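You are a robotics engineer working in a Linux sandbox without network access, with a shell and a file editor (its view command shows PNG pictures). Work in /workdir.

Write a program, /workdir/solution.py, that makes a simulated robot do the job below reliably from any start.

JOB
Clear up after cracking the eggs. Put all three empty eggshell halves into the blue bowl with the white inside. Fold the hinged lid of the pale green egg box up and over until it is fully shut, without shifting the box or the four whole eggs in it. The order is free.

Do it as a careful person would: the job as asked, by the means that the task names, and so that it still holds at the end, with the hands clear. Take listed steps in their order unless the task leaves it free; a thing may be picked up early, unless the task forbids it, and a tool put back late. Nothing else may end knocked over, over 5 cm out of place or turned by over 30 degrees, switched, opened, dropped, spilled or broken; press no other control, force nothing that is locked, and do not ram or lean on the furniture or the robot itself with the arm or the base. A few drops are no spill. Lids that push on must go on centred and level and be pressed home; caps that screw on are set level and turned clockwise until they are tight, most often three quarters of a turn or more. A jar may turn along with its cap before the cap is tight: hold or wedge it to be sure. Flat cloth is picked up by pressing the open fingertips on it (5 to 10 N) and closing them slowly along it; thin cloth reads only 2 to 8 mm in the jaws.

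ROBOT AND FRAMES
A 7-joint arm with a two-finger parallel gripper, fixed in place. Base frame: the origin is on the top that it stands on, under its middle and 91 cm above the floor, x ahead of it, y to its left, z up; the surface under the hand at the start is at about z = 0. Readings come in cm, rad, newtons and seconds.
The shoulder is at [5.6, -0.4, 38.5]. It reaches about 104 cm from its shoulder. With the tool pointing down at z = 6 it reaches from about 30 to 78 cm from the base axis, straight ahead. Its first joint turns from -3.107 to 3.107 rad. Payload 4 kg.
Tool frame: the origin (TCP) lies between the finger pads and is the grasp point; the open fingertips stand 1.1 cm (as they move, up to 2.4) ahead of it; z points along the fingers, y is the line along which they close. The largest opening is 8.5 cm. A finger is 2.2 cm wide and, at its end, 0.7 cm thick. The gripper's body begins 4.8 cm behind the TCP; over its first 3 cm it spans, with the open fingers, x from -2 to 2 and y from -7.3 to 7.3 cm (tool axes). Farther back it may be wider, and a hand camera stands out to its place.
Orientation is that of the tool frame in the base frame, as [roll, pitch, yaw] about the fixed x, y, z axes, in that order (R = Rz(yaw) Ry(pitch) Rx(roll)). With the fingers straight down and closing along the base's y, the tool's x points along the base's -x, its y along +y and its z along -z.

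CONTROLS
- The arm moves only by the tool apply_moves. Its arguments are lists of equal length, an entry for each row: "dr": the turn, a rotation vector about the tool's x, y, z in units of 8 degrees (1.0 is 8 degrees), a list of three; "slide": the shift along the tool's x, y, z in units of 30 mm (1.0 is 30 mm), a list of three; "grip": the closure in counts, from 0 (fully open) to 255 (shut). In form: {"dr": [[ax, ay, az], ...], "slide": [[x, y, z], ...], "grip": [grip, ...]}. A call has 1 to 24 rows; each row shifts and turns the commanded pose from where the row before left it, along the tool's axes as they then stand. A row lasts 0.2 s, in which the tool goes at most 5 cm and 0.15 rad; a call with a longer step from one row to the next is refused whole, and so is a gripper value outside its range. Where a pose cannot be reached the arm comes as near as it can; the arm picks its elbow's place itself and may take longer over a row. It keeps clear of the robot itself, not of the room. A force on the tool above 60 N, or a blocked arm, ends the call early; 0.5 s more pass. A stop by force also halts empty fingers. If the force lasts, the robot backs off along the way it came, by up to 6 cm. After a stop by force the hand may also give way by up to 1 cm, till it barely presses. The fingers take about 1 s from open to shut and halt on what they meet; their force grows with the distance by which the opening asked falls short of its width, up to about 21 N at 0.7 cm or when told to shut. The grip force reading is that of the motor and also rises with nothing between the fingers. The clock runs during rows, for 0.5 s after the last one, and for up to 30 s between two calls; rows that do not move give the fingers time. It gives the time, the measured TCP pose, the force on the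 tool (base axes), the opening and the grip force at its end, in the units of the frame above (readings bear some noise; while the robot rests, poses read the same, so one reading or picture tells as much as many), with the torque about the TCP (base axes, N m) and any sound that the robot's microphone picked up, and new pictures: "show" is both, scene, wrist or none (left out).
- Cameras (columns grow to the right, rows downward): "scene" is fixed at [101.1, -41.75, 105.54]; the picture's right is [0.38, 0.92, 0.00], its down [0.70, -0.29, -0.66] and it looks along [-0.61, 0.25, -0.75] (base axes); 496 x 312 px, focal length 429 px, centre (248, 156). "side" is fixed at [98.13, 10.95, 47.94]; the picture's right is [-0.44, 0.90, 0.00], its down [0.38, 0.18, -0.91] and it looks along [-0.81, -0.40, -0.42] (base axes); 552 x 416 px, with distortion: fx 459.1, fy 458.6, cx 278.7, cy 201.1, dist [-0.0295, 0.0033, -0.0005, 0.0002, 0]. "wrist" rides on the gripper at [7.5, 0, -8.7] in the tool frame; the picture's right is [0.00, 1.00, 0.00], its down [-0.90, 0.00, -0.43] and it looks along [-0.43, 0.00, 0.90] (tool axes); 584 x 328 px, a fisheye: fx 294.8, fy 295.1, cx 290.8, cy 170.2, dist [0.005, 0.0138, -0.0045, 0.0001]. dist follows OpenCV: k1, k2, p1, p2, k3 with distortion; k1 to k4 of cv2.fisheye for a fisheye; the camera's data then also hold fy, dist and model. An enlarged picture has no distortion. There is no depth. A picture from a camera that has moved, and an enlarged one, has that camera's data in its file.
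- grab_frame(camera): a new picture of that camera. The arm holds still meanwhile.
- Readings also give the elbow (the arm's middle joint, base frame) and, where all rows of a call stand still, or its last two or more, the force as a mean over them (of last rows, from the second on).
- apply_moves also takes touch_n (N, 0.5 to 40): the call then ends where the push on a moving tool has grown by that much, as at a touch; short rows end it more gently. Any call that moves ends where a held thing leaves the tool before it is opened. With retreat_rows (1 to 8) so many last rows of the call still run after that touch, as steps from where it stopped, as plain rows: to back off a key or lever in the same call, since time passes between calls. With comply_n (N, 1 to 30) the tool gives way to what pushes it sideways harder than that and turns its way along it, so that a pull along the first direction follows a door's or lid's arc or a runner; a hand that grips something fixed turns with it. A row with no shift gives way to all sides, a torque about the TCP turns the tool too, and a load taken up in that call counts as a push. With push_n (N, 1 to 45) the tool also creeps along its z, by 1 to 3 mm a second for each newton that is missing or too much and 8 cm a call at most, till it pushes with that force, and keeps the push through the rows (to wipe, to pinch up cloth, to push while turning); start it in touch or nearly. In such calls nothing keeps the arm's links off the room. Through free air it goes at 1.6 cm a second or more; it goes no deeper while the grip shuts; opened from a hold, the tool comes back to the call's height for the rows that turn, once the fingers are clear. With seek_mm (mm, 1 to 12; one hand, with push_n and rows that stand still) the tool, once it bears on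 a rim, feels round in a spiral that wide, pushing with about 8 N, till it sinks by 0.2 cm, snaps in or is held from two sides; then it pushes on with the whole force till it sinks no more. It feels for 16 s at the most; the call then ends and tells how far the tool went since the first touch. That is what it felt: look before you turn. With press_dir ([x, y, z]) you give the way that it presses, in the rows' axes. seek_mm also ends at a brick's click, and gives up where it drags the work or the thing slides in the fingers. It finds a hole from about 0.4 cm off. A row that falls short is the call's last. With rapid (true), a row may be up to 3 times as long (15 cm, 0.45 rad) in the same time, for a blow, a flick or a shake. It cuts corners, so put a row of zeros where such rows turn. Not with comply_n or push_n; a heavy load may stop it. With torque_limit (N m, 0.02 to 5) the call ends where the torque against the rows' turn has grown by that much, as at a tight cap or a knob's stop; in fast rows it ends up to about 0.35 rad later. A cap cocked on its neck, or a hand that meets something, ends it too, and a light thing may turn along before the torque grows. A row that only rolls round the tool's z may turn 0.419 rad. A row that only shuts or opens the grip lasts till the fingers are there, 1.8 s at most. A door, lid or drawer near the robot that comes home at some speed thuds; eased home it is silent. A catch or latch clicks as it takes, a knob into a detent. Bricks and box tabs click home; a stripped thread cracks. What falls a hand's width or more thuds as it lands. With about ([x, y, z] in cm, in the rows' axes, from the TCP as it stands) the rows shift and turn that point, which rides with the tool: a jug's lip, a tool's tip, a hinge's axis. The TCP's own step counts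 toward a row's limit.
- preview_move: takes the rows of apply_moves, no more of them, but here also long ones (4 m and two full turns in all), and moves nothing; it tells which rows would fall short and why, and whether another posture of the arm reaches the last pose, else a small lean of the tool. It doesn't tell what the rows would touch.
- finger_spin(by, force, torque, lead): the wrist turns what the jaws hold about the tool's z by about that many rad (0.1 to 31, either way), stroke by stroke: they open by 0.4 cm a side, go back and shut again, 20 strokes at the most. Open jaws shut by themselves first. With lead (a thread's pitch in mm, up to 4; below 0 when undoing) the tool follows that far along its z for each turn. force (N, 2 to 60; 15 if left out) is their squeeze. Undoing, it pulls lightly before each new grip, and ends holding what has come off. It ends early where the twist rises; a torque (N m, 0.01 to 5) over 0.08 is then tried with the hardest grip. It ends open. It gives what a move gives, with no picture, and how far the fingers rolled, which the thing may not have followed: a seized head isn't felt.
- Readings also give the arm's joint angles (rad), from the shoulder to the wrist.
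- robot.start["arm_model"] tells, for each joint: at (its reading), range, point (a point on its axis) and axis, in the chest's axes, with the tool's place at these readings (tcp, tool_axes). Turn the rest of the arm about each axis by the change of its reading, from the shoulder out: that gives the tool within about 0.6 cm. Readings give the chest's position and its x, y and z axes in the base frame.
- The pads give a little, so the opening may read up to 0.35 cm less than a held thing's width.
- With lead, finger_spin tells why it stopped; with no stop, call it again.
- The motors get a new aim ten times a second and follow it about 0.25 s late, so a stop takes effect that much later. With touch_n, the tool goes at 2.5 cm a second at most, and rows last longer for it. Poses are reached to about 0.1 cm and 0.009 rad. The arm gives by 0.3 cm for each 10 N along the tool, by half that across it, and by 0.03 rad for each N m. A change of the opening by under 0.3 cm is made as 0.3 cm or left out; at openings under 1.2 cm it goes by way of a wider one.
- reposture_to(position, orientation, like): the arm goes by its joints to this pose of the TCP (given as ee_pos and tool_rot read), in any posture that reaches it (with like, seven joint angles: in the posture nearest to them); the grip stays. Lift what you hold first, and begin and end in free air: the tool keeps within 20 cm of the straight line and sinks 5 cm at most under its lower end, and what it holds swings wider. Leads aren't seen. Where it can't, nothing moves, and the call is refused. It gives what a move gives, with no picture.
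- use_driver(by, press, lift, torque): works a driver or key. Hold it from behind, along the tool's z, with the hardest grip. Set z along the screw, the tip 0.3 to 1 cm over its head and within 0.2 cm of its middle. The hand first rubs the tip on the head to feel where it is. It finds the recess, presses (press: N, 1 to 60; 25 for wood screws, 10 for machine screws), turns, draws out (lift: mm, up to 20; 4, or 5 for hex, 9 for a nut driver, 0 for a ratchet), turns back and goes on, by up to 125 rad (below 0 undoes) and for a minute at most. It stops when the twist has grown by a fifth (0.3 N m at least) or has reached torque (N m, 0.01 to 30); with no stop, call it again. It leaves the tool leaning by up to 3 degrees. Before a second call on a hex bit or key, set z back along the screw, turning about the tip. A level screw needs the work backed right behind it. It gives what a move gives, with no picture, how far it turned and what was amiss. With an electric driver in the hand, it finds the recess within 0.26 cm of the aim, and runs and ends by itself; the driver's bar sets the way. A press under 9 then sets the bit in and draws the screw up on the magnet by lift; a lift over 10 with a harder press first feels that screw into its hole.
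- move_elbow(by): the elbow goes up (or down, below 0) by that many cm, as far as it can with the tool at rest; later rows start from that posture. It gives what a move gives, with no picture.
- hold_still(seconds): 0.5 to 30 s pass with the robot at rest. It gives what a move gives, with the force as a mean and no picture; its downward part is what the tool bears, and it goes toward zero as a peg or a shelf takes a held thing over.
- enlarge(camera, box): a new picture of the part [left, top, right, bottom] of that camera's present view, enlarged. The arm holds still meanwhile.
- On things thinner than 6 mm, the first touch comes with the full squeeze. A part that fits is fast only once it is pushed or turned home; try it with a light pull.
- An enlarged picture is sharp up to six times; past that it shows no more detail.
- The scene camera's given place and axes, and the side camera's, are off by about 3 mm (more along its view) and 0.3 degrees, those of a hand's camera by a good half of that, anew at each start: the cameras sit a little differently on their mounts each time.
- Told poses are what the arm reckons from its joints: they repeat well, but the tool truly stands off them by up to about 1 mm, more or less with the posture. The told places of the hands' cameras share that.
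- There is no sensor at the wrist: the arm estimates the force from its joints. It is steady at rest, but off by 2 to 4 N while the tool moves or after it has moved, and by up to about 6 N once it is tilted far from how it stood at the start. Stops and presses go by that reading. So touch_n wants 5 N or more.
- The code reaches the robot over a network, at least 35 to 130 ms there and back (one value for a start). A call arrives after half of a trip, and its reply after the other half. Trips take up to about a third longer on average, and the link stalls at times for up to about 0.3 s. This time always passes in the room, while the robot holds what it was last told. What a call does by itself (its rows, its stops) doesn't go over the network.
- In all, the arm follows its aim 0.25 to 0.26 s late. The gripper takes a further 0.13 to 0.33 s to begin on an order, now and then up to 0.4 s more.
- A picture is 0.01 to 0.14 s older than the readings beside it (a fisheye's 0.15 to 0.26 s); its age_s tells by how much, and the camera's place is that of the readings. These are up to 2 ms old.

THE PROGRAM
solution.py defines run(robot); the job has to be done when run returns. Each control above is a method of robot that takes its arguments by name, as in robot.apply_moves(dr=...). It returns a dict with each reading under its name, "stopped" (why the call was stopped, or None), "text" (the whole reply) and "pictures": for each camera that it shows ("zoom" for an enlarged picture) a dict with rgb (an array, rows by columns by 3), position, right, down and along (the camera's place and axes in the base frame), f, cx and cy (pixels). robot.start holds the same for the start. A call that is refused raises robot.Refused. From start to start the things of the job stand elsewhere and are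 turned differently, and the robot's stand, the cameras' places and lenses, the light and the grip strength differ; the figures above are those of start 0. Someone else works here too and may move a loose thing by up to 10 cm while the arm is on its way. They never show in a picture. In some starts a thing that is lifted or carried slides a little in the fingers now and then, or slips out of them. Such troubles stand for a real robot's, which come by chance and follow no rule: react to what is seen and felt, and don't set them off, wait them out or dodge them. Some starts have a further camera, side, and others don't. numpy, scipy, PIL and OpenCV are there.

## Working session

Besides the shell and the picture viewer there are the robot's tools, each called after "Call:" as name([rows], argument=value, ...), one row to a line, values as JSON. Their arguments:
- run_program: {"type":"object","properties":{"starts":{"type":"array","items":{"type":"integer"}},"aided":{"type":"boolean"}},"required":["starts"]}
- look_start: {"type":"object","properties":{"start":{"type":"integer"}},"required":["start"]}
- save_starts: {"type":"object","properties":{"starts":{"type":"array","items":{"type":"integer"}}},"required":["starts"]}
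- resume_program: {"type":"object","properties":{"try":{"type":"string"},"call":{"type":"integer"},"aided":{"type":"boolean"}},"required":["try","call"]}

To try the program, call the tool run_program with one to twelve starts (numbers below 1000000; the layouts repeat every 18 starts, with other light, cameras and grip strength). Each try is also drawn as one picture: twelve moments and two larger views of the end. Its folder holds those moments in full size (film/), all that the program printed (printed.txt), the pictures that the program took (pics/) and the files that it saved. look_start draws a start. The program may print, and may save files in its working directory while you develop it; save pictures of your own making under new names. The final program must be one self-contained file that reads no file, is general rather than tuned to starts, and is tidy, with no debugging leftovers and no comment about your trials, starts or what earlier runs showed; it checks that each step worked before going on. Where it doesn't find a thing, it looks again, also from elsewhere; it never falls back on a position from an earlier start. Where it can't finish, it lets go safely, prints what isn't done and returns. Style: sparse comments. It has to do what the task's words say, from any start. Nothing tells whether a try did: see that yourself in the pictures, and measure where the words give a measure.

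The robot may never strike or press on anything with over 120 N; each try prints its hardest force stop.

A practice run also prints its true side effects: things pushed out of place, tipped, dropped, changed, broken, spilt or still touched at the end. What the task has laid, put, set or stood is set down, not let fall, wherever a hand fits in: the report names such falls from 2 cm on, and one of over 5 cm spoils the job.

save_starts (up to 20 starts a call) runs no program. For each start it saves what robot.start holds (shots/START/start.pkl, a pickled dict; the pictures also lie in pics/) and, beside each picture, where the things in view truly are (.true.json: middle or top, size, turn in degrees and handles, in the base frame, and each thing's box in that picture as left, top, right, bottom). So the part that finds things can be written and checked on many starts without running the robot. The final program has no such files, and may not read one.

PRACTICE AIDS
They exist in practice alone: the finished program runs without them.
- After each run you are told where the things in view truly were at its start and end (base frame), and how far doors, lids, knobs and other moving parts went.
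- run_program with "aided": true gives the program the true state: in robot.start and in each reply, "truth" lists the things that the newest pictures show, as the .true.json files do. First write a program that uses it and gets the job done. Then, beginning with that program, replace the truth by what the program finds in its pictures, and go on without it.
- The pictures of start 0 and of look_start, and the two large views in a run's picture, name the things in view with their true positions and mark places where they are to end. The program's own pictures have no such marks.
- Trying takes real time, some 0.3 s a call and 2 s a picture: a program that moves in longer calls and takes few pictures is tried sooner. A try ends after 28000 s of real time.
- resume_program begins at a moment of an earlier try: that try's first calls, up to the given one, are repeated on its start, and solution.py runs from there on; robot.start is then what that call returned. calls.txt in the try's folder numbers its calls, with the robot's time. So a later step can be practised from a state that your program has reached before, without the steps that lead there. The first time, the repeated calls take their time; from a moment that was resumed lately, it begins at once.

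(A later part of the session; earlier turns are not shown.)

Call:
run_program(starts=[63002,63005,63008,63011,63014,63017])

```text
start 63002: the program ran to its end; ended at 509 s after 389 calls; force stops 0; side effects: none; picture: runs/041_start63002/film.png
truly, at the start (base frame, cm): egg shell middle [51.9, -6.5, 3.7], turned 122.0 degrees; egg bowl middle [20.3, -23.3, 3.4], turned -40.0 degrees; egg shell middle [24.2, 0.2, 1.3], turned -128.0 degrees; egg shell middle [35.5, -5.7, 1.4], turned -57.0 degrees; egg box lid middle [39.8, -24.0, 4.1], turned to 150.0 degrees (shut 0.0, open 150.0); waffle iron lid middle [55.0, 21.5, 19.5], turned to 122.0 degrees (shut 0.0, open 122.0); dishcloth middle [49.8, 10.1, 2.8], its own corners [[57.8, 17.1, 2.5], [42.8, 17.8, 2.5], [42.4, 17.2, 3.1], [57.5, 16.9, 3.1]], 53% lying open; cutting board middle [51.5, 3.8, 1.1], turned 178.0 degrees; waffle iron cord middle [69.3, 7.4, 0.5]; waffle iron plug middle [76.5, -14.7, 6.2], turned 180.0 degrees; egg middle [53.5, -24.0, 3.2], turned -155.0 degrees; egg middle [48.5, -24.0, 3.1], turned -95.0 degrees; egg box middle [51.0, -24.0, 1.7], turned 90.0 degrees; paper towel middle [32.9, 23.3, 0.0], its own corners [[38.5, 38.2, 0.0], [23.7, 36.2, 0.0], [27.3, 8.5, 0.0], [42.2, 10.5, 0.0]], 100% lying open; egg middle [53.4, -29.1, 3.1], turned 85.0 degrees; egg middle [48.5, -29.1, 3.2], turned 144.0 degrees
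truly, at the end (base frame, cm): egg shell middle [19.0, -21.4, 2.3], turned 131.0 degrees; egg bowl middle [20.3, -23.3, 3.4], turned -40.0 degrees; egg shell middle [19.5, -25.2, 2.2], turned -63.0 degrees; egg shell middle [22.8, -23.1, 2.3], turned -160.0 degrees; egg box lid middle [51.0, -24.0, 5.9], turned to -0.0 degrees (shut 0.0, open 150.0); waffle iron lid middle [55.0, 21.5, 19.5], turned to 122.0 degrees (shut 0.0, open 122.0); dishcloth middle [49.8, 10.1, 2.8], its own corners [[57.8, 17.1, 2.5], [42.8, 17.8, 2.5], [42.4, 17.2, 3.1], [57.5, 16.9, 3.1]], 53% lying open; paper towel middle [32.9, 23.3, 0.0], its own corners [[38.5, 38.2, 0.0], [23.7, 36.2, 0.0], [27.3, 8.5, 0.0], [42.2, 10.5, 0.0]], 100% lying open; cutting board middle [51.5, 3.8, 1.1], turned 178.0 degrees; batter ladle middle [20.3, 23.5, 3.0], turned -90.0 degrees
truly, parts that move: egg box lid turns from 0 (shut) to 150 (open) degrees: 150 at the start, -0 to 150 on the way, -0 at the end; waffle iron lid turns from 0 (shut) to 122 (open) degrees: 122 at the start, 122 to 122 on the way, 122 at the end; cane syrup bottle flip lid turns from 0 (shut) to 150 (open) degrees: -0 at the start, -0 to -0 on the way, -0 at the end; dial turns from 0 (shut) to 355 (open) degrees: 0 at the start, 0 to 0 on the way, 0 at the end
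The shells are in the bowl and the egg box is shut.

start 63005: the program ran to its end; ended at 513 s after 390 calls; force stops 0; side effects: none; picture: runs/041_start63005/film.png
truly, at the start (base frame, cm): egg shell middle [48.4, -1.8, 3.7], turned 148.0 degrees; egg bowl middle [19.4, -23.7, 3.4], turned -161.0 degrees; egg shell middle [22.8, -9.8, 1.3], turned 59.0 degrees; egg shell middle [16.8, -2.5, 1.4], turned -150.0 degrees; egg box lid middle [39.9, -24.0, 4.1], turned to 150.0 degrees (shut 0.0, open 150.0); cane syrup bottle flip lid middle [20.5, -42.0, 17.1], turned to -0.0 degrees (shut 0.0, open 150.0); egg middle [48.5, -29.1, 3.2], turned 144.0 degrees; dial middle [52.0, -42.0, 4.8], turned to 0.0 degrees (shut 0.0, open 355.0); measuring jug middle [34.0, -45.0, 7.3], turned 20.0 degrees; egg middle [48.5, -24.0, 3.1], turned -95.0 degrees; egg middle [53.5, -29.0, 3.1], turned 85.0 degrees; egg middle [53.5, -24.0, 3.2], turned -155.0 degrees; egg box middle [51.0, -24.0, 1.7], turned 90.0 degrees; kitchen timer middle [52.0, -42.0, 1.7], turned -150.0 degrees; cane syrup bottle middle [20.5, -42.0, 8.3], turned -100.0 degrees; lid middle [49.0, -60.0, 9.5], turned -170.0 degrees
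truly, at the end (base frame, cm): egg shell middle [18.4, -21.5, 2.3], turned 85.0 degrees; egg bowl middle [19.4, -23.7, 3.4], turned -161.0 degrees; egg shell middle [18.1, -25.2, 2.2], turned 179.0 degrees; egg shell middle [21.8, -23.8, 2.3], turned 48.0 degrees; egg box lid middle [51.0, -24.0, 5.9], turned to -0.0 degrees (shut 0.0, open 150.0); waffle iron lid middle [55.0, 21.5, 19.5], turned to 122.0 degrees (shut 0.0, open 122.0); dishcloth middle [49.8, 10.1, 2.8], its own corners [[57.8, 17.1, 2.5], [42.8, 17.8, 2.5], [42.4, 17.2, 3.1], [57.5, 16.9, 3.1]], 53% lying open; paper towel middle [32.9, 23.3, 0.0], its own corners [[38.5, 38.2, 0.0], [23.6, 36.2, 0.0], [27.3, 8.5, 0.0], [42.2, 10.5, 0.0]], 100% lying open; cutting board middle [51.5, 3.8, 1.1], turned 178.0 degrees; batter ladle middle [20.3, 23.5, 3.0], turned -90.0 degrees
truly, parts that move: egg box lid turns from 0 (shut) to 150 (open) degrees: 150 at the start, -0 to 150 on the way, -0 at the end; cane syrup bottle flip lid turns from 0 (shut) to 150 (open) degrees: -0 at the start, -0 to -0 on the way, -0 at the end; dial turns from 0 (shut) to 355 (open) degrees: 0 at the start, 0 to 0 on the way, 0 at the end; waffle iron lid turns from 0 (shut) to 122 (open) degrees: 122 at the start, 122 to 122 on the way, 122 at the end
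The shells are in the bowl and the egg box is shut.

start 63008: the program ran to its end; ended at 489 s after 391 calls; force stops 0; side effects: none; picture: runs/041_start63008/film.png
truly, at the start (base frame, cm): egg shell middle [45.2, -2.6, 3.7], turned -117.0 degrees; egg bowl middle [22.9, -23.3, 3.4], turned 28.0 degrees; egg shell middle [24.5, 1.9, 1.3], turned -112.0 degrees; egg shell middle [19.9, -5.5, 1.4], turned -69.0 degrees; egg box lid middle [39.8, -24.0, 4.1], turned to 150.0 degrees (shut 0.0, open 150.0); cane syrup bottle flip lid middle [20.4, -42.0, 17.1], turned to -0.0 degrees (shut 0.0, open 150.0); kitchen roll middle [24.0, -59.0, 11.5], turned 180.0 degrees; cane syrup bottle middle [20.5, -42.0, 8.3], turned -100.0 degrees; measuring jug middle [34.0, -45.0, 7.3], turned 20.0 degrees; lid middle [49.0, -60.0, 9.5], turned -170.0 degrees; baking powder tin middle [49.0, -60.0, 5.0], turned -170.0 degrees; dial middle [52.0, -42.0, 4.8], turned to 0.0 degrees (shut 0.0, open 355.0); kitchen timer middle [52.0, -42.0, 1.7], turned -150.0 degrees; egg middle [48.5, -29.1, 3.2], turned 144.0 degrees; egg middle [48.5, -24.0, 3.1], turned -95.0 degrees; egg middle [53.4, -29.1, 3.1], turned 85.0 degrees
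truly, at the end (base frame, cm): egg shell middle [20.8, -21.7, 2.4], turned 177.0 degrees; egg bowl middle [22.9, -23.3, 3.4], turned 28.0 degrees; egg shell middle [24.8, -22.6, 2.2], turned 81.0 degrees; egg shell middle [22.6, -25.7, 2.3], turned 28.0 degrees; egg box lid middle [51.0, -24.0, 5.9], turned to -0.0 degrees (shut 0.0, open 150.0); waffle iron lid middle [55.0, 21.5, 19.5], turned to 122.0 degrees (shut 0.0, open 122.0); dishcloth middle [49.8, 10.1, 2.8], its own corners [[57.8, 17.1, 2.5], [42.8, 17.8, 2.5], [42.4, 17.2, 3.1], [57.5, 16.9, 3.1]], 53% lying open; paper towel middle [32.9, 23.3, 0.0], its own corners [[38.5, 38.2, 0.0], [23.7, 36.2, 0.0], [27.3, 8.5, 0.0], [42.2, 10.5, 0.0]], 100% lying open; cutting board middle [51.5, 3.8, 1.1], turned 178.0 degrees; batter ladle middle [20.3, 23.5, 3.0], turned -90.0 degrees
truly, parts that move: egg box lid turns from 0 (shut) to 150 (open) degrees: 150 at the start, -0 to 150 on the way, -0 at the end; cane syrup bottle flip lid turns from 0 (shut) to 150 (open) degrees: -0 at the start, -0 to -0 on the way, -0 at the end; dial turns from 0 (shut) to 355 (open) degrees: 0 at the start, 0 to 0 on the way, 0 at the end; waffle iron lid turns from 0 (shut) to 122 (open) degrees: 122 at the start, 122 to 122 on the way, 122 at the end
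The shells are in the bowl and the egg box is shut.

start 63011: the program ran to its end; ended at 497 s after 391 calls; force stops 0; side effects: none; picture: runs/041_start63011/film.png
truly, at the start (base frame, cm): egg shell middle [45.8, -7.7, 3.7], turned 129.0 degrees; egg bowl middle [25.1, -21.3, 3.4], turned 6.0 degrees; egg shell middle [32.2, -8.5, 1.3], turned -108.0 degrees; egg shell middle [20.4, 1.5, 1.4], turned 144.0 degrees; egg box lid middle [39.8, -24.0, 4.1], turned to 150.0 degrees (shut 0.0, open 150.0); waffle iron lid middle [55.0, 21.5, 19.5], turned to 122.0 degrees (shut 0.0, open 122.0); dishcloth middle [49.8, 10.1, 2.8], its own corners [[57.8, 17.1, 2.5], [42.8, 17.8, 2.5], [42.4, 17.2, 3.1], [57.5, 16.9, 3.1]], 53% lying open; cutting board middle [51.5, 3.8, 1.1], turned 178.0 degrees; waffle iron cord middle [69.3, 7.4, 0.5]; waffle iron plug middle [76.5, -14.7, 6.2], turned 180.0 degrees; egg middle [53.5, -24.0, 3.2], turned -155.0 degrees; egg middle [48.5, -24.0, 3.1], turned -95.0 degrees; egg box middle [51.0, -24.0, 1.7], turned 90.0 degrees; egg middle [53.4, -29.1, 3.1], turned 85.0 degrees; paper towel middle [32.9, 23.3, 0.0], its own corners [[38.5, 38.2, 0.0], [23.7, 36.2, 0.0], [27.3, 8.5, 0.0], [42.2, 10.5, 0.0]], 100% lying open; egg middle [48.5, -29.1, 3.2], turned 144.0 degrees
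truly, at the end (base frame, cm): egg shell middle [23.4, -19.5, 2.3], turned 122.0 degrees; egg bowl middle [25.1, -21.3, 3.4], turned 6.0 degrees; egg shell middle [27.2, -20.8, 2.1], turned 146.0 degrees; egg shell middle [24.6, -23.7, 2.3], turned -158.0 degrees; egg box lid middle [51.0, -24.0, 5.9], turned to -0.0 degrees (shut 0.0, open 150.0); waffle iron lid middle [55.0, 21.5, 19.5], turned to 122.0 degrees (shut 0.0, open 122.0); dishcloth middle [49.8, 10.1, 2.8], its own corners [[57.8, 17.1, 2.5], [42.8, 17.8, 2.5], [42.4, 17.2, 3.1], [57.5, 16.9, 3.1]], 53% lying open; paper towel middle [32.9, 23.3, 0.0], its own corners [[38.5, 38.2, 0.0], [23.7, 36.2, 0.0], [27.3, 8.5, 0.0], [42.2, 10.5, 0.0]], 100% lying open; cutting board middle [51.5, 3.8, 1.1], turned 178.0 degrees; batter ladle middle [20.3, 23.5, 3.0], turned -90.0 degrees
truly, parts that move: egg box lid turns from 0 (shut) to 150 (open) degrees: 150 at the start, -0 to 150 on the way, -0 at the end; waffle iron lid turns from 0 (shut) to 122 (open) degrees: 122 at the start, 122 to 122 on the way, 122 at the end; cane syrup bottle flip lid turns from 0 (shut) to 150 (open) degrees: -0 at the start, -0 to -0 on the way, -0 at the end; dial turns from 0 (shut) to 355 (open) degrees: 0 at the start, 0 to 0 on the way, 0 at the end
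The shells are in the bowl and the egg box is shut.

start 63014: the program ran to its end; ended at 470 s after 389 calls; force stops 0; side effects: none; picture: runs/041_start63014/film.png
truly, at the start (base frame, cm): egg shell middle [48.4, -6.8, 3.7], turned -81.0 degrees; egg bowl middle [22.0, -24.0, 3.4], turned -59.0 degrees; egg shell middle [17.5, 6.6, 1.3], turned -144.0 degrees; egg shell middle [18.9, -9.6, 1.4], turned 71.0 degrees; egg box lid middle [39.8, -24.0, 4.1], turned to 150.0 degrees (shut 0.0, open 150.0); cane syrup bottle flip lid middle [20.4, -42.0, 17.1], turned to -0.0 degrees (shut 0.0, open 150.0); measuring jug middle [34.0, -45.0, 7.3], turned 20.0 degrees; cane syrup bottle middle [20.5, -42.0, 8.3], turned -100.0 degrees; kitchen roll middle [24.0, -59.0, 11.5], turned 180.0 degrees; egg middle [48.5, -29.1, 3.2], turned 144.0 degrees; dial middle [52.0, -42.0, 4.8], turned to 0.0 degrees (shut 0.0, open 355.0); egg middle [48.5, -24.0, 3.1], turned -95.0 degrees; egg middle [53.4, -29.1, 3.1], turned 85.0 degrees; egg middle [53.5, -24.0, 3.2], turned -155.0 degrees; egg box middle [51.0, -24.0, 1.7], turned 90.0 degrees; kitchen timer middle [52.0, -42.0, 1.7], turned -150.0 degrees
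truly, at the end (base frame, cm): egg shell middle [20.2, -22.5, 2.3], turned -77.0 degrees; egg bowl middle [22.0, -24.0, 3.4], turned -59.0 degrees; egg shell middle [24.3, -23.2, 2.2], turned 30.0 degrees; egg shell middle [21.7, -26.4, 2.3], turned -176.0 degrees; egg box lid middle [51.0, -24.0, 5.9], turned to -0.0 degrees (shut 0.0, open 150.0); waffle iron lid middle [55.0, 21.5, 19.5], turned to 122.0 degrees (shut 0.0, open 122.0); dishcloth middle [49.8, 10.1, 2.8], its own corners [[57.8, 17.1, 2.5], [42.8, 17.8, 2.5], [42.4, 17.2, 3.1], [57.5, 16.9, 3.1]], 53% lying open; paper towel middle [32.9, 23.3, 0.0], its own corners [[38.5, 38.2, 0.0], [23.7, 36.2, 0.0], [27.3, 8.5, 0.0], [42.2, 10.5, 0.0]], 100% lying open; cutting board middle [51.5, 3.8, 1.1], turned 178.0 degrees; batter ladle middle [20.3, 23.5, 3.0], turned -90.0 degrees
truly, parts that move: egg box lid turns from 0 (shut) to 150 (open) degrees: 150 at the start, -0 to 150 on the way, -0 at the end; cane syrup bottle flip lid turns from 0 (shut) to 150 (open) degrees: -0 at the start, -0 to -0 on the way, -0 at the end; dial turns from 0 (shut) to 355 (open) degrees: 0 at the start, 0 to 0 on the way, 0 at the end; waffle iron lid turns from 0 (shut) to 122 (open) degrees: 122 at the start, 122 to 122 on the way, 122 at the end
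The shells are in the bowl and the egg box is shut.

start 63017: the program ran to its end; ended at 483 s after 392 calls; force stops 0; side effects: none; picture: runs/041_start63017/film.png
truly, at the start (base frame, cm): egg shell middle [46.1, -2.2, 3.7], turned -125.0 degrees; egg bowl middle [16.6, -23.1, 3.4], turned -24.0 degrees; egg shell middle [36.5, -13.3, 1.3], turned 64.0 degrees; egg shell middle [32.7, -0.9, 1.4], turned 19.0 degrees; egg box lid middle [39.8, -24.0, 4.1], turned to 150.0 degrees (shut 0.0, open 150.0); waffle iron lid middle [55.0, 21.5, 19.5], turned to 122.0 degrees (shut 0.0, open 122.0); cutting board middle [51.5, 3.8, 1.1], turned 178.0 degrees; egg middle [53.5, -24.0, 3.2], turned -155.0 degrees; egg middle [48.5, -24.0, 3.1], turned -95.0 degrees; dishcloth middle [49.8, 10.1, 2.8], its own corners [[57.8, 17.1, 2.5], [42.8, 17.8, 2.5], [42.4, 17.2, 3.1], [57.5, 16.9, 3.1]], 53% lying open; egg box middle [51.0, -24.0, 1.7], turned 90.0 degrees; waffle iron plug middle [76.5, -14.7, 6.2], turned 180.0 degrees; egg middle [53.4, -29.1, 3.1], turned 85.0 degrees; egg middle [48.5, -29.1, 3.2], turned 144.0 degrees; waffle iron cord middle [69.3, 7.4, 0.5]; dial middle [52.0, -42.0, 4.8], turned to 0.0 degrees (shut 0.0, open 355.0)
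truly, at the end (base frame, cm): egg shell middle [17.0, -21.4, 2.3], turned 144.0 degrees; egg bowl middle [16.7, -23.4, 3.4], turned -27.0 degrees; egg shell middle [18.7, -25.1, 2.1], turned -85.0 degrees; egg shell middle [14.4, -24.4, 2.3], turned 77.0 degrees; egg box lid middle [51.0, -24.0, 5.9], turned to -0.0 degrees (shut 0.0, open 150.0); waffle iron lid middle [55.0, 21.5, 19.5], turned to 122.0 degrees (shut 0.0, open 122.0); dishcloth middle [49.8, 10.1, 2.8], its own corners [[57.8, 17.1, 2.5], [42.8, 17.8, 2.5], [42.4, 17.2, 3.1], [57.5, 16.9, 3.1]], 53% lying open; paper towel middle [32.9, 23.3, 0.0], its own corners [[38.5, 38.2, 0.0], [23.7, 36.2, 0.0], [27.3, 8.5, 0.0], [42.2, 10.5, 0.0]], 100% lying open; cutting board middle [51.5, 3.8, 1.1], turned 178.0 degrees; batter ladle middle [20.3, 23.5, 3.0], turned -90.0 degrees
truly, parts that move: egg box lid turns from 0 (shut) to 150 (open) degrees: 150 at the start, -0 to 150 on the way, -0 at the end; waffle iron lid turns from 0 (shut) to 122 (open) degrees: 122 at the start, 122 to 122 on the way, 122 at the end; dial turns from 0 (shut) to 355 (open) degrees: 0 at the start, 0 to 0 on the way, 0 at the end; cane syrup bottle flip lid turns from 0 (shut) to 150 (open) degrees: -0 at the start, -0 to -0 on the way, -0 at the end
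The shells are in the bowl and the egg box is shut.
```

View /workdir/runs/041_start63017/film.png

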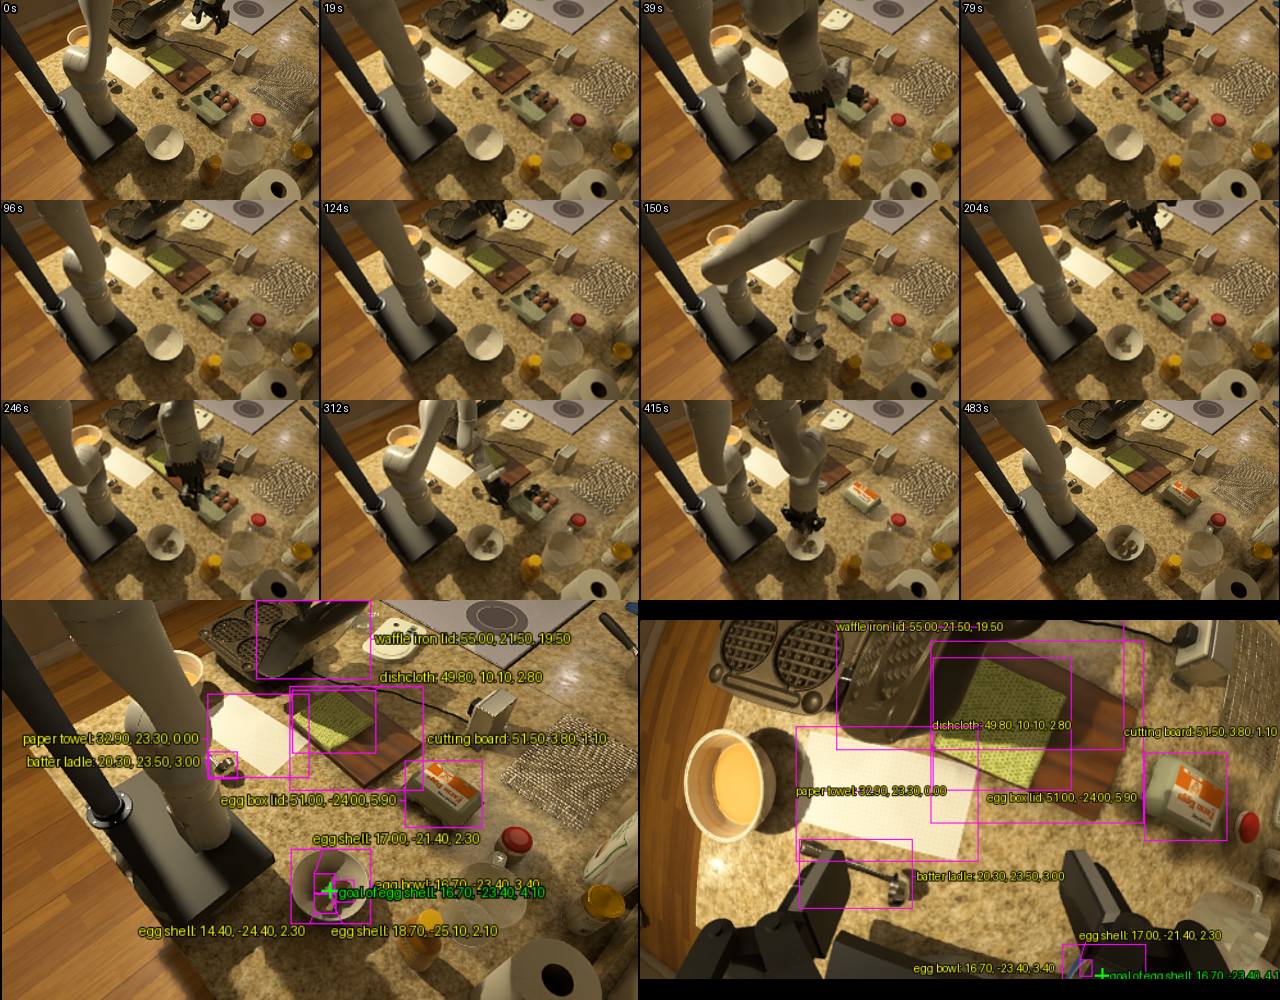

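```bash
cd /workdir; cat dev/t30.py; head -5 runs/041_start63017/calls.txt; grep -n "apply_moves" runs/041_start63017/calls.txt | tail -32 | cut -c1-200
```

```text
from rl import *
globals().update(prog())
run=sys.argv[1]; c=np.array([float(sys.argv[2]),float(sys.argv[3]),6.7])
V=allviews(run); W=[v for v in V if len(v)==4]; S=[W[i:i+8] for i in range(0,len(W),8)][-4:]
r=[]
for s in S:
    X=loadv(s); X.sort(key=lambda v:apart(v[0]['position'],c))
    f=Flat(X[0],c,7.5,0.05,2.6); r.append(np.clip((np.exp(f.colour)-8),0,255)[::-1,:,::-1])
rows=[np.hstack(r)]
C=[v for v in V if len(v)==2]; X=[v for v in loadv(C) if v[0]['position'][2]<36 and apart(v[0]['position'],c)<12]
r=[np.clip((np.exp(Flat(v,c,7.5,0.05,2.6).colour)-8),0,255)[::-1,:,::-1] for v in X][-3:]
r=[r[0]*0]+r
rows.append(np.hstack(r))
cv2.imwrite('v.png',np.vstack(rows).astype(np.uint8))
1 3.8 s apply_moves
2 4.6 s move_elbow
3 7.8 s reposture_to
4 9.6 s reposture_to
5 10.4 s apply_moves
195:195 217.8 s apply_moves
196:196 219.7 s apply_moves
201:201 228.7 s apply_moves
202:202 232.9 s apply_moves
203:203 234.0 s apply_moves
204:204 234.8 s apply_moves
205:205 236.0 s apply_moves
206:206 237.9 s apply_moves
208:208 247.7 s apply_moves
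258:258 296.3 s apply_moves
260:260 304.7 s apply_moves
264:264 311.6 s apply_moves
265:265 317.7 s apply_moves
266:266 323.4 s apply_moves
267:267 326.4 s apply_moves
268:268 327.4 s apply_moves
269:269 329.1 s apply_moves
271:271 338.2 s apply_moves
321:321 392.2 s apply_moves
323:323 395.9 s apply_moves
327:327 397.9 s apply_moves
328:328 401.9 s apply_moves
329:329 403.9 s apply_moves
330:330 406.5 s apply_moves
335:335 417.4 s apply_moves
336:336 421.9 s apply_moves
337:337 422.7 s apply_moves
338:338 423.9 s apply_moves
339:339 424.6 s apply_moves
340:340 425.6 s apply_moves
341:341 427.5 s apply_moves
343:343 434.5 s apply_moves
```

Call:
run_program(starts=[72000,72003,72006,72009,72012,72015])

```text
start 72000: the program ran to its end; ended at 498 s after 390 calls; force stops 0; side effects: none; picture: runs/042_start72000/film.png
truly, at the start (base frame, cm): egg shell middle [53.5, -3.0, 3.7], turned 89.0 degrees; egg bowl middle [21.1, -23.4, 3.4], turned 89.0 degrees; egg shell middle [17.5, -12.2, 1.3], turned 98.0 degrees; egg shell middle [34.7, -11.6, 1.4], turned -18.0 degrees; egg box lid middle [39.8, -24.0, 4.1], turned to 150.0 degrees (shut 0.0, open 150.0); waffle iron lid middle [55.0, 21.5, 19.5], turned to 122.0 degrees (shut 0.0, open 122.0); dishcloth middle [49.8, 10.1, 2.8], its own corners [[57.8, 17.1, 2.5], [42.8, 17.8, 2.5], [42.4, 17.2, 3.1], [57.5, 16.9, 3.1]], 53% lying open; cutting board middle [51.5, 3.8, 1.1], turned 178.0 degrees; waffle iron cord middle [69.3, 7.4, 0.5]; waffle iron plug middle [76.5, -14.7, 6.2], turned 180.0 degrees; egg middle [53.5, -24.0, 3.2], turned -155.0 degrees
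truly, at the end (base frame, cm): egg shell middle [20.6, -21.0, 2.3], turned 27.0 degrees; egg bowl middle [21.1, -23.4, 3.4], turned 89.0 degrees; egg shell middle [19.2, -24.6, 2.2], turned -144.0 degrees; egg shell middle [23.3, -24.6, 2.2], turned 172.0 degrees; egg box lid middle [51.0, -24.0, 5.9], turned to -0.0 degrees (shut 0.0, open 150.0); waffle iron lid middle [55.0, 21.5, 19.5], turned to 122.0 degrees (shut 0.0, open 122.0); dishcloth middle [49.8, 10.1, 2.8], its own corners [[57.8, 17.1, 2.5], [42.8, 17.8, 2.5], [42.4, 17.2, 3.1], [57.5, 16.9, 3.1]], 53% lying open; paper towel middle [32.9, 23.3, 0.0], its own corners [[38.5, 38.2, 0.0], [23.7, 36.2, 0.0], [27.3, 8.5, 0.0], [42.2, 10.5, 0.0]], 100% lying open; cutting board middle [51.5, 3.8, 1.1], turned 178.0 degrees; batter ladle middle [20.3, 23.5, 3.0], turned -90.0 degrees
truly, parts that move: egg box lid turns from 0 (shut) to 150 (open) degrees: 150 at the start, -0 to 150 on the way, -0 at the end; waffle iron lid turns from 0 (shut) to 122 (open) degrees: 122 at the start, 122 to 122 on the way, 122 at the end; cane syrup bottle flip lid turns from 0 (shut) to 150 (open) degrees: -0 at the start, -0 to -0 on the way, -0 at the end; dial turns from 0 (shut) to 355 (open) degrees: 0 at the start, 0 to 0 on the way, 0 at the end
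The shells are in the bowl and the egg box is shut.

start 72003: the program ran to its end; ended at 511 s after 390 calls; force stops 0; side effects: none; picture: runs/042_start72003/film.png
truly, at the start (base frame, cm): egg shell middle [43.8, -4.4, 3.7], turned -118.0 degrees; egg bowl middle [15.1, -23.3, 3.4], turned -137.0 degrees; egg shell middle [17.6, 3.5, 1.3], turned 4.0 degrees; egg shell middle [16.1, -5.3, 1.4], turned -83.0 degrees; egg box lid middle [39.8, -24.0, 4.1], turned to 150.0 degrees (shut 0.0, open 150.0); waffle iron lid middle [55.0, 21.5, 19.5], turned to 122.0 degrees (shut 0.0, open 122.0); cutting board middle [51.5, 3.8, 1.1], turned 178.0 degrees; dishcloth middle [49.8, 10.1, 2.8], its own corners [[57.8, 17.1, 2.5], [42.8, 17.8, 2.5], [42.4, 17.2, 3.1], [57.5, 16.9, 3.1]], 53% lying open; egg middle [53.5, -24.0, 3.2], turned -155.0 degrees; egg middle [48.5, -24.0, 3.1], turned -95.0 degrees; waffle iron plug middle [76.5, -14.7, 6.2], turned 180.0 degrees; egg box middle [51.0, -24.0, 1.7], turned 90.0 degrees; waffle iron cord middle [69.3, 7.4, 0.5]; egg middle [53.4, -29.1, 3.1], turned 85.0 degrees; egg middle [48.5, -29.1, 3.2], turned 144.0 degrees; dial middle [52.0, -42.0, 4.8], turned to 0.0 degrees (shut 0.0, open 355.0)
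truly, at the end (base frame, cm): egg shell middle [14.4, -20.9, 2.3], turned -125.0 degrees; egg bowl middle [15.1, -23.3, 3.4], turned -137.0 degrees; egg shell middle [13.7, -25.1, 2.2], turned 51.0 degrees; egg shell middle [17.3, -23.8, 2.3], turned 108.0 degrees; egg box lid middle [51.1, -24.0, 5.9], turned to -0.0 degrees (shut 0.0, open 150.0); waffle iron lid middle [55.0, 21.5, 19.5], turned to 122.0 degrees (shut 0.0, open 122.0); dishcloth middle [49.8, 10.1, 2.8], its own corners [[57.8, 17.1, 2.5], [42.8, 17.8, 2.5], [42.4, 17.2, 3.1], [57.5, 16.9, 3.1]], 53% lying open; paper towel middle [32.9, 23.3, 0.0], its own corners [[38.5, 38.2, 0.0], [23.7, 36.2, 0.0], [27.3, 8.5, 0.0], [42.2, 10.5, 0.0]], 100% lying open; cutting board middle [51.5, 3.8, 1.1], turned 178.0 degrees; batter ladle middle [20.3, 23.5, 3.0], turned -90.0 degrees
truly, parts that move: egg box lid turns from 0 (shut) to 150 (open) degrees: 150 at the start, -0 to 150 on the way, -0 at the end; waffle iron lid turns from 0 (shut) to 122 (open) degrees: 122 at the start, 122 to 122 on the way, 122 at the end; dial turns from 0 (shut) to 355 (open) degrees: 0 at the start, 0 to 0 on the way, 0 at the end; cane syrup bottle flip lid turns from 0 (shut) to 150 (open) degrees: -0 at the start, -0 to -0 on the way, -0 at the end
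The shells are in the bowl and the egg box is shut.

start 72006: the program ran to its end; ended at 500 s after 391 calls; force stops 0; side effects: none; picture: runs/042_start72006/film.png
truly, at the start (base frame, cm): egg shell middle [42.2, -7.0, 3.7], turned -100.0 degrees; egg bowl middle [11.4, -25.0, 3.4], turned -164.0 degrees; egg shell middle [16.8, -3.9, 1.3], turned -161.0 degrees; egg shell middle [17.6, 5.2, 1.4], turned -60.0 degrees; egg box lid middle [34.8, -24.0, 4.1], turned to 150.0 degrees (shut 0.0, open 150.0); egg middle [48.5, -24.0, 3.2], turned -155.0 degrees; waffle iron plug middle [71.5, -14.7, 6.2], turned 180.0 degrees; egg middle [43.5, -24.0, 3.1], turned -95.0 degrees; egg box middle [46.0, -24.0, 1.7], turned 90.0 degrees; egg middle [48.4, -29.1, 3.1], turned 85.0 degrees; egg middle [43.5, -29.1, 3.2], turned 144.0 degrees; cutting board middle [46.5, 3.8, 1.1], turned 178.0 degrees; dishcloth middle [44.8, 10.1, 2.8], its own corners [[52.8, 17.1, 2.5], [37.8, 17.8, 2.5], [37.4, 17.2, 3.1], [52.5, 16.9, 3.1]], 53% lying open; waffle iron lid middle [50.0, 21.5, 19.5], turned to 122.0 degrees (shut 0.0, open 122.0); waffle iron cord middle [64.3, 7.4, 0.5]; dial middle [47.0, -42.0, 4.8], turned to 0.0 degrees (shut 0.0, open 355.0)
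truly, at the end (base frame, cm): egg shell middle [11.5, -22.9, 2.3], turned -161.0 degrees; egg bowl middle [11.4, -25.0, 3.4], turned -164.0 degrees; egg shell middle [13.3, -26.5, 2.1], turned -2.0 degrees; egg shell middle [9.5, -26.2, 2.3], turned -44.0 degrees; egg box lid middle [46.0, -24.0, 5.9], turned to -0.0 degrees (shut 0.0, open 150.0); waffle iron lid middle [50.0, 21.5, 19.5], turned to 122.0 degrees (shut 0.0, open 122.0); dishcloth middle [44.8, 10.1, 2.8], its own corners [[52.8, 17.1, 2.5], [37.8, 17.8, 2.5], [37.4, 17.2, 3.1], [52.5, 16.9, 3.1]], 53% lying open; cutting board middle [46.5, 3.8, 1.1], turned 178.0 degrees; paper towel middle [27.9, 23.3, 0.0], its own corners [[33.5, 38.2, 0.0], [18.7, 36.2, 0.0], [22.3, 8.5, 0.0], [37.2, 10.5, 0.0]], 100% lying open; batter ladle middle [15.3, 23.5, 3.0], turned -90.0 degrees
truly, parts that move: egg box lid turns from 0 (shut) to 150 (open) degrees: 150 at the start, -0 to 150 on the way, -0 at the end; waffle iron lid turns from 0 (shut) to 122 (open) degrees: 122 at the start, 122 to 122 on the way, 122 at the end; dial turns from 0 (shut) to 355 (open) degrees: 0 at the start, 0 to 0 on the way, 0 at the end; cane syrup bottle flip lid turns from 0 (shut) to 150 (open) degrees: -0 at the start, -0 to -0 on the way, -0 at the end
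The shells are in the bowl and the egg box is shut.

start 72009: the program ran to its end; ended at 506 s after 391 calls; force stops 0; side effects: none; picture: runs/042_start72009/film.png
truly, at the start (base frame, cm): egg shell middle [48.9, -7.7, 3.7], turned -43.0 degrees; egg bowl middle [13.1, -23.6, 3.4], turned 115.0 degrees; egg shell middle [29.7, -17.4, 1.3], turned -82.0 degrees; egg shell middle [26.4, -24.6, 1.4], turned -2.0 degrees; egg box lid middle [34.8, -29.0, 4.1], turned to 150.0 degrees (shut 0.0, open 150.0); cane syrup bottle flip lid middle [15.4, -47.0, 17.1], turned to -0.0 degrees (shut 0.0, open 150.0); cane syrup bottle middle [15.5, -47.0, 8.3], turned -100.0 degrees; measuring jug middle [29.0, -50.0, 7.3], turned 20.0 degrees; kitchen roll middle [19.0, -64.0, 11.5], turned 180.0 degrees; egg middle [43.5, -34.1, 3.2], turned 144.0 degrees; dial middle [47.0, -47.0, 4.8], turned to 0.0 degrees (shut 0.0, open 355.0); lid middle [44.0, -65.0, 9.5], turned -170.0 degrees; egg middle [43.5, -29.0, 3.1], turned -95.0 degrees; glass storage jar middle [32.0, -60.6, 80.2], turned 180.0 degrees; kitchen timer middle [47.0, -47.0, 1.7], turned -150.0 degrees
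truly, at the end (base frame, cm): egg shell middle [12.8, -21.4, 2.3], turned -119.0 degrees; egg bowl middle [13.1, -23.6, 3.4], turned 115.0 degrees; egg shell middle [15.1, -24.6, 2.1], turned 107.0 degrees; egg shell middle [11.2, -25.2, 2.2], turned 65.0 degrees; egg box lid middle [46.0, -29.0, 5.9], turned to -0.0 degrees (shut 0.0, open 150.0); waffle iron lid middle [50.0, 16.5, 19.5], turned to 122.0 degrees (shut 0.0, open 122.0); dishcloth middle [44.8, 5.1, 2.8], its own corners [[52.8, 12.1, 2.5], [37.8, 12.8, 2.5], [37.4, 12.2, 3.1], [52.5, 11.9, 3.1]], 53% lying open; paper towel middle [27.9, 18.3, 0.0], its own corners [[33.5, 33.2, 0.0], [18.7, 31.2, 0.0], [22.3, 3.5, 0.0], [37.2, 5.5, 0.0]], 100% lying open; cutting board middle [46.5, -1.2, 1.1], turned 178.0 degrees; batter ladle middle [15.3, 18.5, 3.0], turned -90.0 degrees; waffle iron middle [50.0, 39.5, 4.7], turned 180.0 degrees
truly, parts that move: egg box lid turns from 0 (shut) to 150 (open) degrees: 150 at the start, -0 to 150 on the way, -0 at the end; cane syrup bottle flip lid turns from 0 (shut) to 150 (open) degrees: -0 at the start, -0 to -0 on the way, -0 at the end; dial turns from 0 (shut) to 355 (open) degrees: 0 at the start, 0 to 0 on the way, 0 at the end; waffle iron lid turns from 0 (shut) to 122 (open) degrees: 122 at the start, 122 to 122 on the way, 122 at the end
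The shells are in the bowl and the egg box is shut.

start 72012: the program ran to its end; ended at 499 s after 390 calls; force stops 0; side effects: none; picture: runs/042_start72012/film.png
truly, at the start (base frame, cm): egg shell middle [46.6, -5.4, 3.7], turned 139.0 degrees; egg bowl middle [15.3, -21.5, 3.4], turned -11.0 degrees; egg shell middle [26.4, 5.1, 1.3], turned -100.0 degrees; egg shell middle [34.3, 4.1, 1.4], turned 76.0 degrees; egg box lid middle [39.8, -24.0, 4.1], turned to 150.0 degrees (shut 0.0, open 150.0); cane syrup bottle flip lid middle [20.4, -42.0, 17.1], turned to -0.0 degrees (shut 0.0, open 150.0); cane syrup bottle middle [20.5, -42.0, 8.3], turned -100.0 degrees; measuring jug middle [34.0, -45.0, 7.3], turned 20.0 degrees; kitchen roll middle [24.0, -59.0, 11.5], turned 180.0 degrees; dial middle [52.0, -42.0, 4.8], turned to 0.0 degrees (shut 0.0, open 355.0); lid middle [49.0, -60.0, 9.5], turned -170.0 degrees; egg middle [48.5, -29.1, 3.2], turned 144.0 degrees; kitchen timer middle [52.0, -42.0, 1.7], turned -150.0 degrees; egg middle [48.5, -24.0, 3.1], turned -95.0 degrees; baking powder tin middle [49.0, -60.0, 5.0], turned -170.0 degrees; egg middle [53.4, -29.1, 3.1], turned 85.0 degrees
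truly, at the end (base frame, cm): egg shell middle [14.3, -19.8, 2.3], turned 125.0 degrees; egg bowl middle [15.4, -21.8, 3.4], turned -9.0 degrees; egg shell middle [17.3, -22.1, 2.1], turned 122.0 degrees; egg shell middle [13.8, -23.7, 2.3], turned -163.0 degrees; egg box lid middle [51.0, -24.0, 5.9], turned to -0.0 degrees (shut 0.0, open 150.0); waffle iron lid middle [55.0, 21.5, 19.5], turned to 122.0 degrees (shut 0.0, open 122.0); dishcloth middle [49.8, 10.1, 2.8], its own corners [[57.8, 17.1, 2.5], [42.8, 17.8, 2.5], [42.4, 17.2, 3.1], [57.5, 16.9, 3.1]], 53% lying open; paper towel middle [32.9, 23.3, 0.0], its own corners [[38.5, 38.2, 0.0], [23.7, 36.2, 0.0], [27.3, 8.5, 0.0], [42.2, 10.5, 0.0]], 100% lying open; cutting board middle [51.5, 3.8, 1.1], turned 178.0 degrees; batter ladle middle [20.3, 23.5, 3.0], turned -90.0 degrees
truly, parts that move: egg box lid turns from 0 (shut) to 150 (open) degrees: 150 at the start, -0 to 150 on the way, -0 at the end; cane syrup bottle flip lid turns from 0 (shut) to 150 (open) degrees: -0 at the start, -0 to -0 on the way, -0 at the end; dial turns from 0 (shut) to 355 (open) degrees: 0 at the start, 0 to 0 on the way, 0 at the end; waffle iron lid turns from 0 (shut) to 122 (open) degrees: 122 at the start, 122 to 122 on the way, 122 at the end
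The shells are in the bowl and the egg box is shut.

start 72015: the program ran to its end; ended at 481 s after 390 calls; force stops 0; side effects: none; picture: runs/042_start72015/film.png
truly, at the start (base frame, cm): egg shell middle [48.3, -8.8, 3.7], turned 93.0 degrees; egg bowl middle [17.0, -32.0, 3.4], turned 180.0 degrees; egg shell middle [13.7, -10.9, 1.3], turned 109.0 degrees; egg shell middle [30.2, -18.4, 1.4], turned 138.0 degrees; egg box lid middle [34.8, -29.0, 4.1], turned to 150.0 degrees (shut 0.0, open 150.0); cane syrup bottle flip lid middle [15.4, -47.0, 17.1], turned to -0.0 degrees (shut 0.0, open 150.0); cane syrup bottle middle [15.5, -47.0, 8.3], turned -100.0 degrees; kitchen roll middle [19.0, -64.0, 11.5], turned 180.0 degrees; measuring jug middle [29.0, -50.0, 7.3], turned 20.0 degrees
truly, at the end (base frame, cm): egg shell middle [17.2, -29.6, 2.3], turned 14.0 degrees; egg bowl middle [17.0, -32.0, 3.4], turned -179.0 degrees; egg shell middle [15.4, -33.2, 2.2], turned 160.0 degrees; egg shell middle [19.4, -33.2, 2.3], turned -32.0 degrees; egg box lid middle [46.0, -29.0, 5.9], turned to -0.0 degrees (shut 0.0, open 150.0); cane syrup bottle flip lid middle [15.4, -47.0, 17.1], turned to -0.0 degrees (shut 0.0, open 150.0); cane syrup bottle middle [15.5, -47.0, 8.3], turned -100.0 degrees
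truly, parts that move: egg box lid turns from 0 (shut) to 150 (open) degrees: 150 at the start, -0 to 150 on the way, -0 at the end; cane syrup bottle flip lid turns from 0 (shut) to 150 (open) degrees: -0 at the start, -0 to -0 on the way, -0 at the end; dial turns from 0 (shut) to 355 (open) degrees: 0 at the start, 0 to 0 on the way, 0 at the end; waffle iron lid turns from 0 (shut) to 122 (open) degrees: 122 at the start, 122 to 122 on the way, 122 at the end
The shells are in the bowl and the egg box is shut.
```

```bash
cd /workdir; md5sum solution.py dev/final_041.py; ls runs | tail -8
```

```text
79c3ec3f4ad61a062bfcc4ed42771366  solution.py
79c3ec3f4ad61a062bfcc4ed42771366  dev/final_041.py
041_start63014
041_start63017
042_start72000
042_start72003
042_start72006
042_start72009
042_start72012
042_start72015
```

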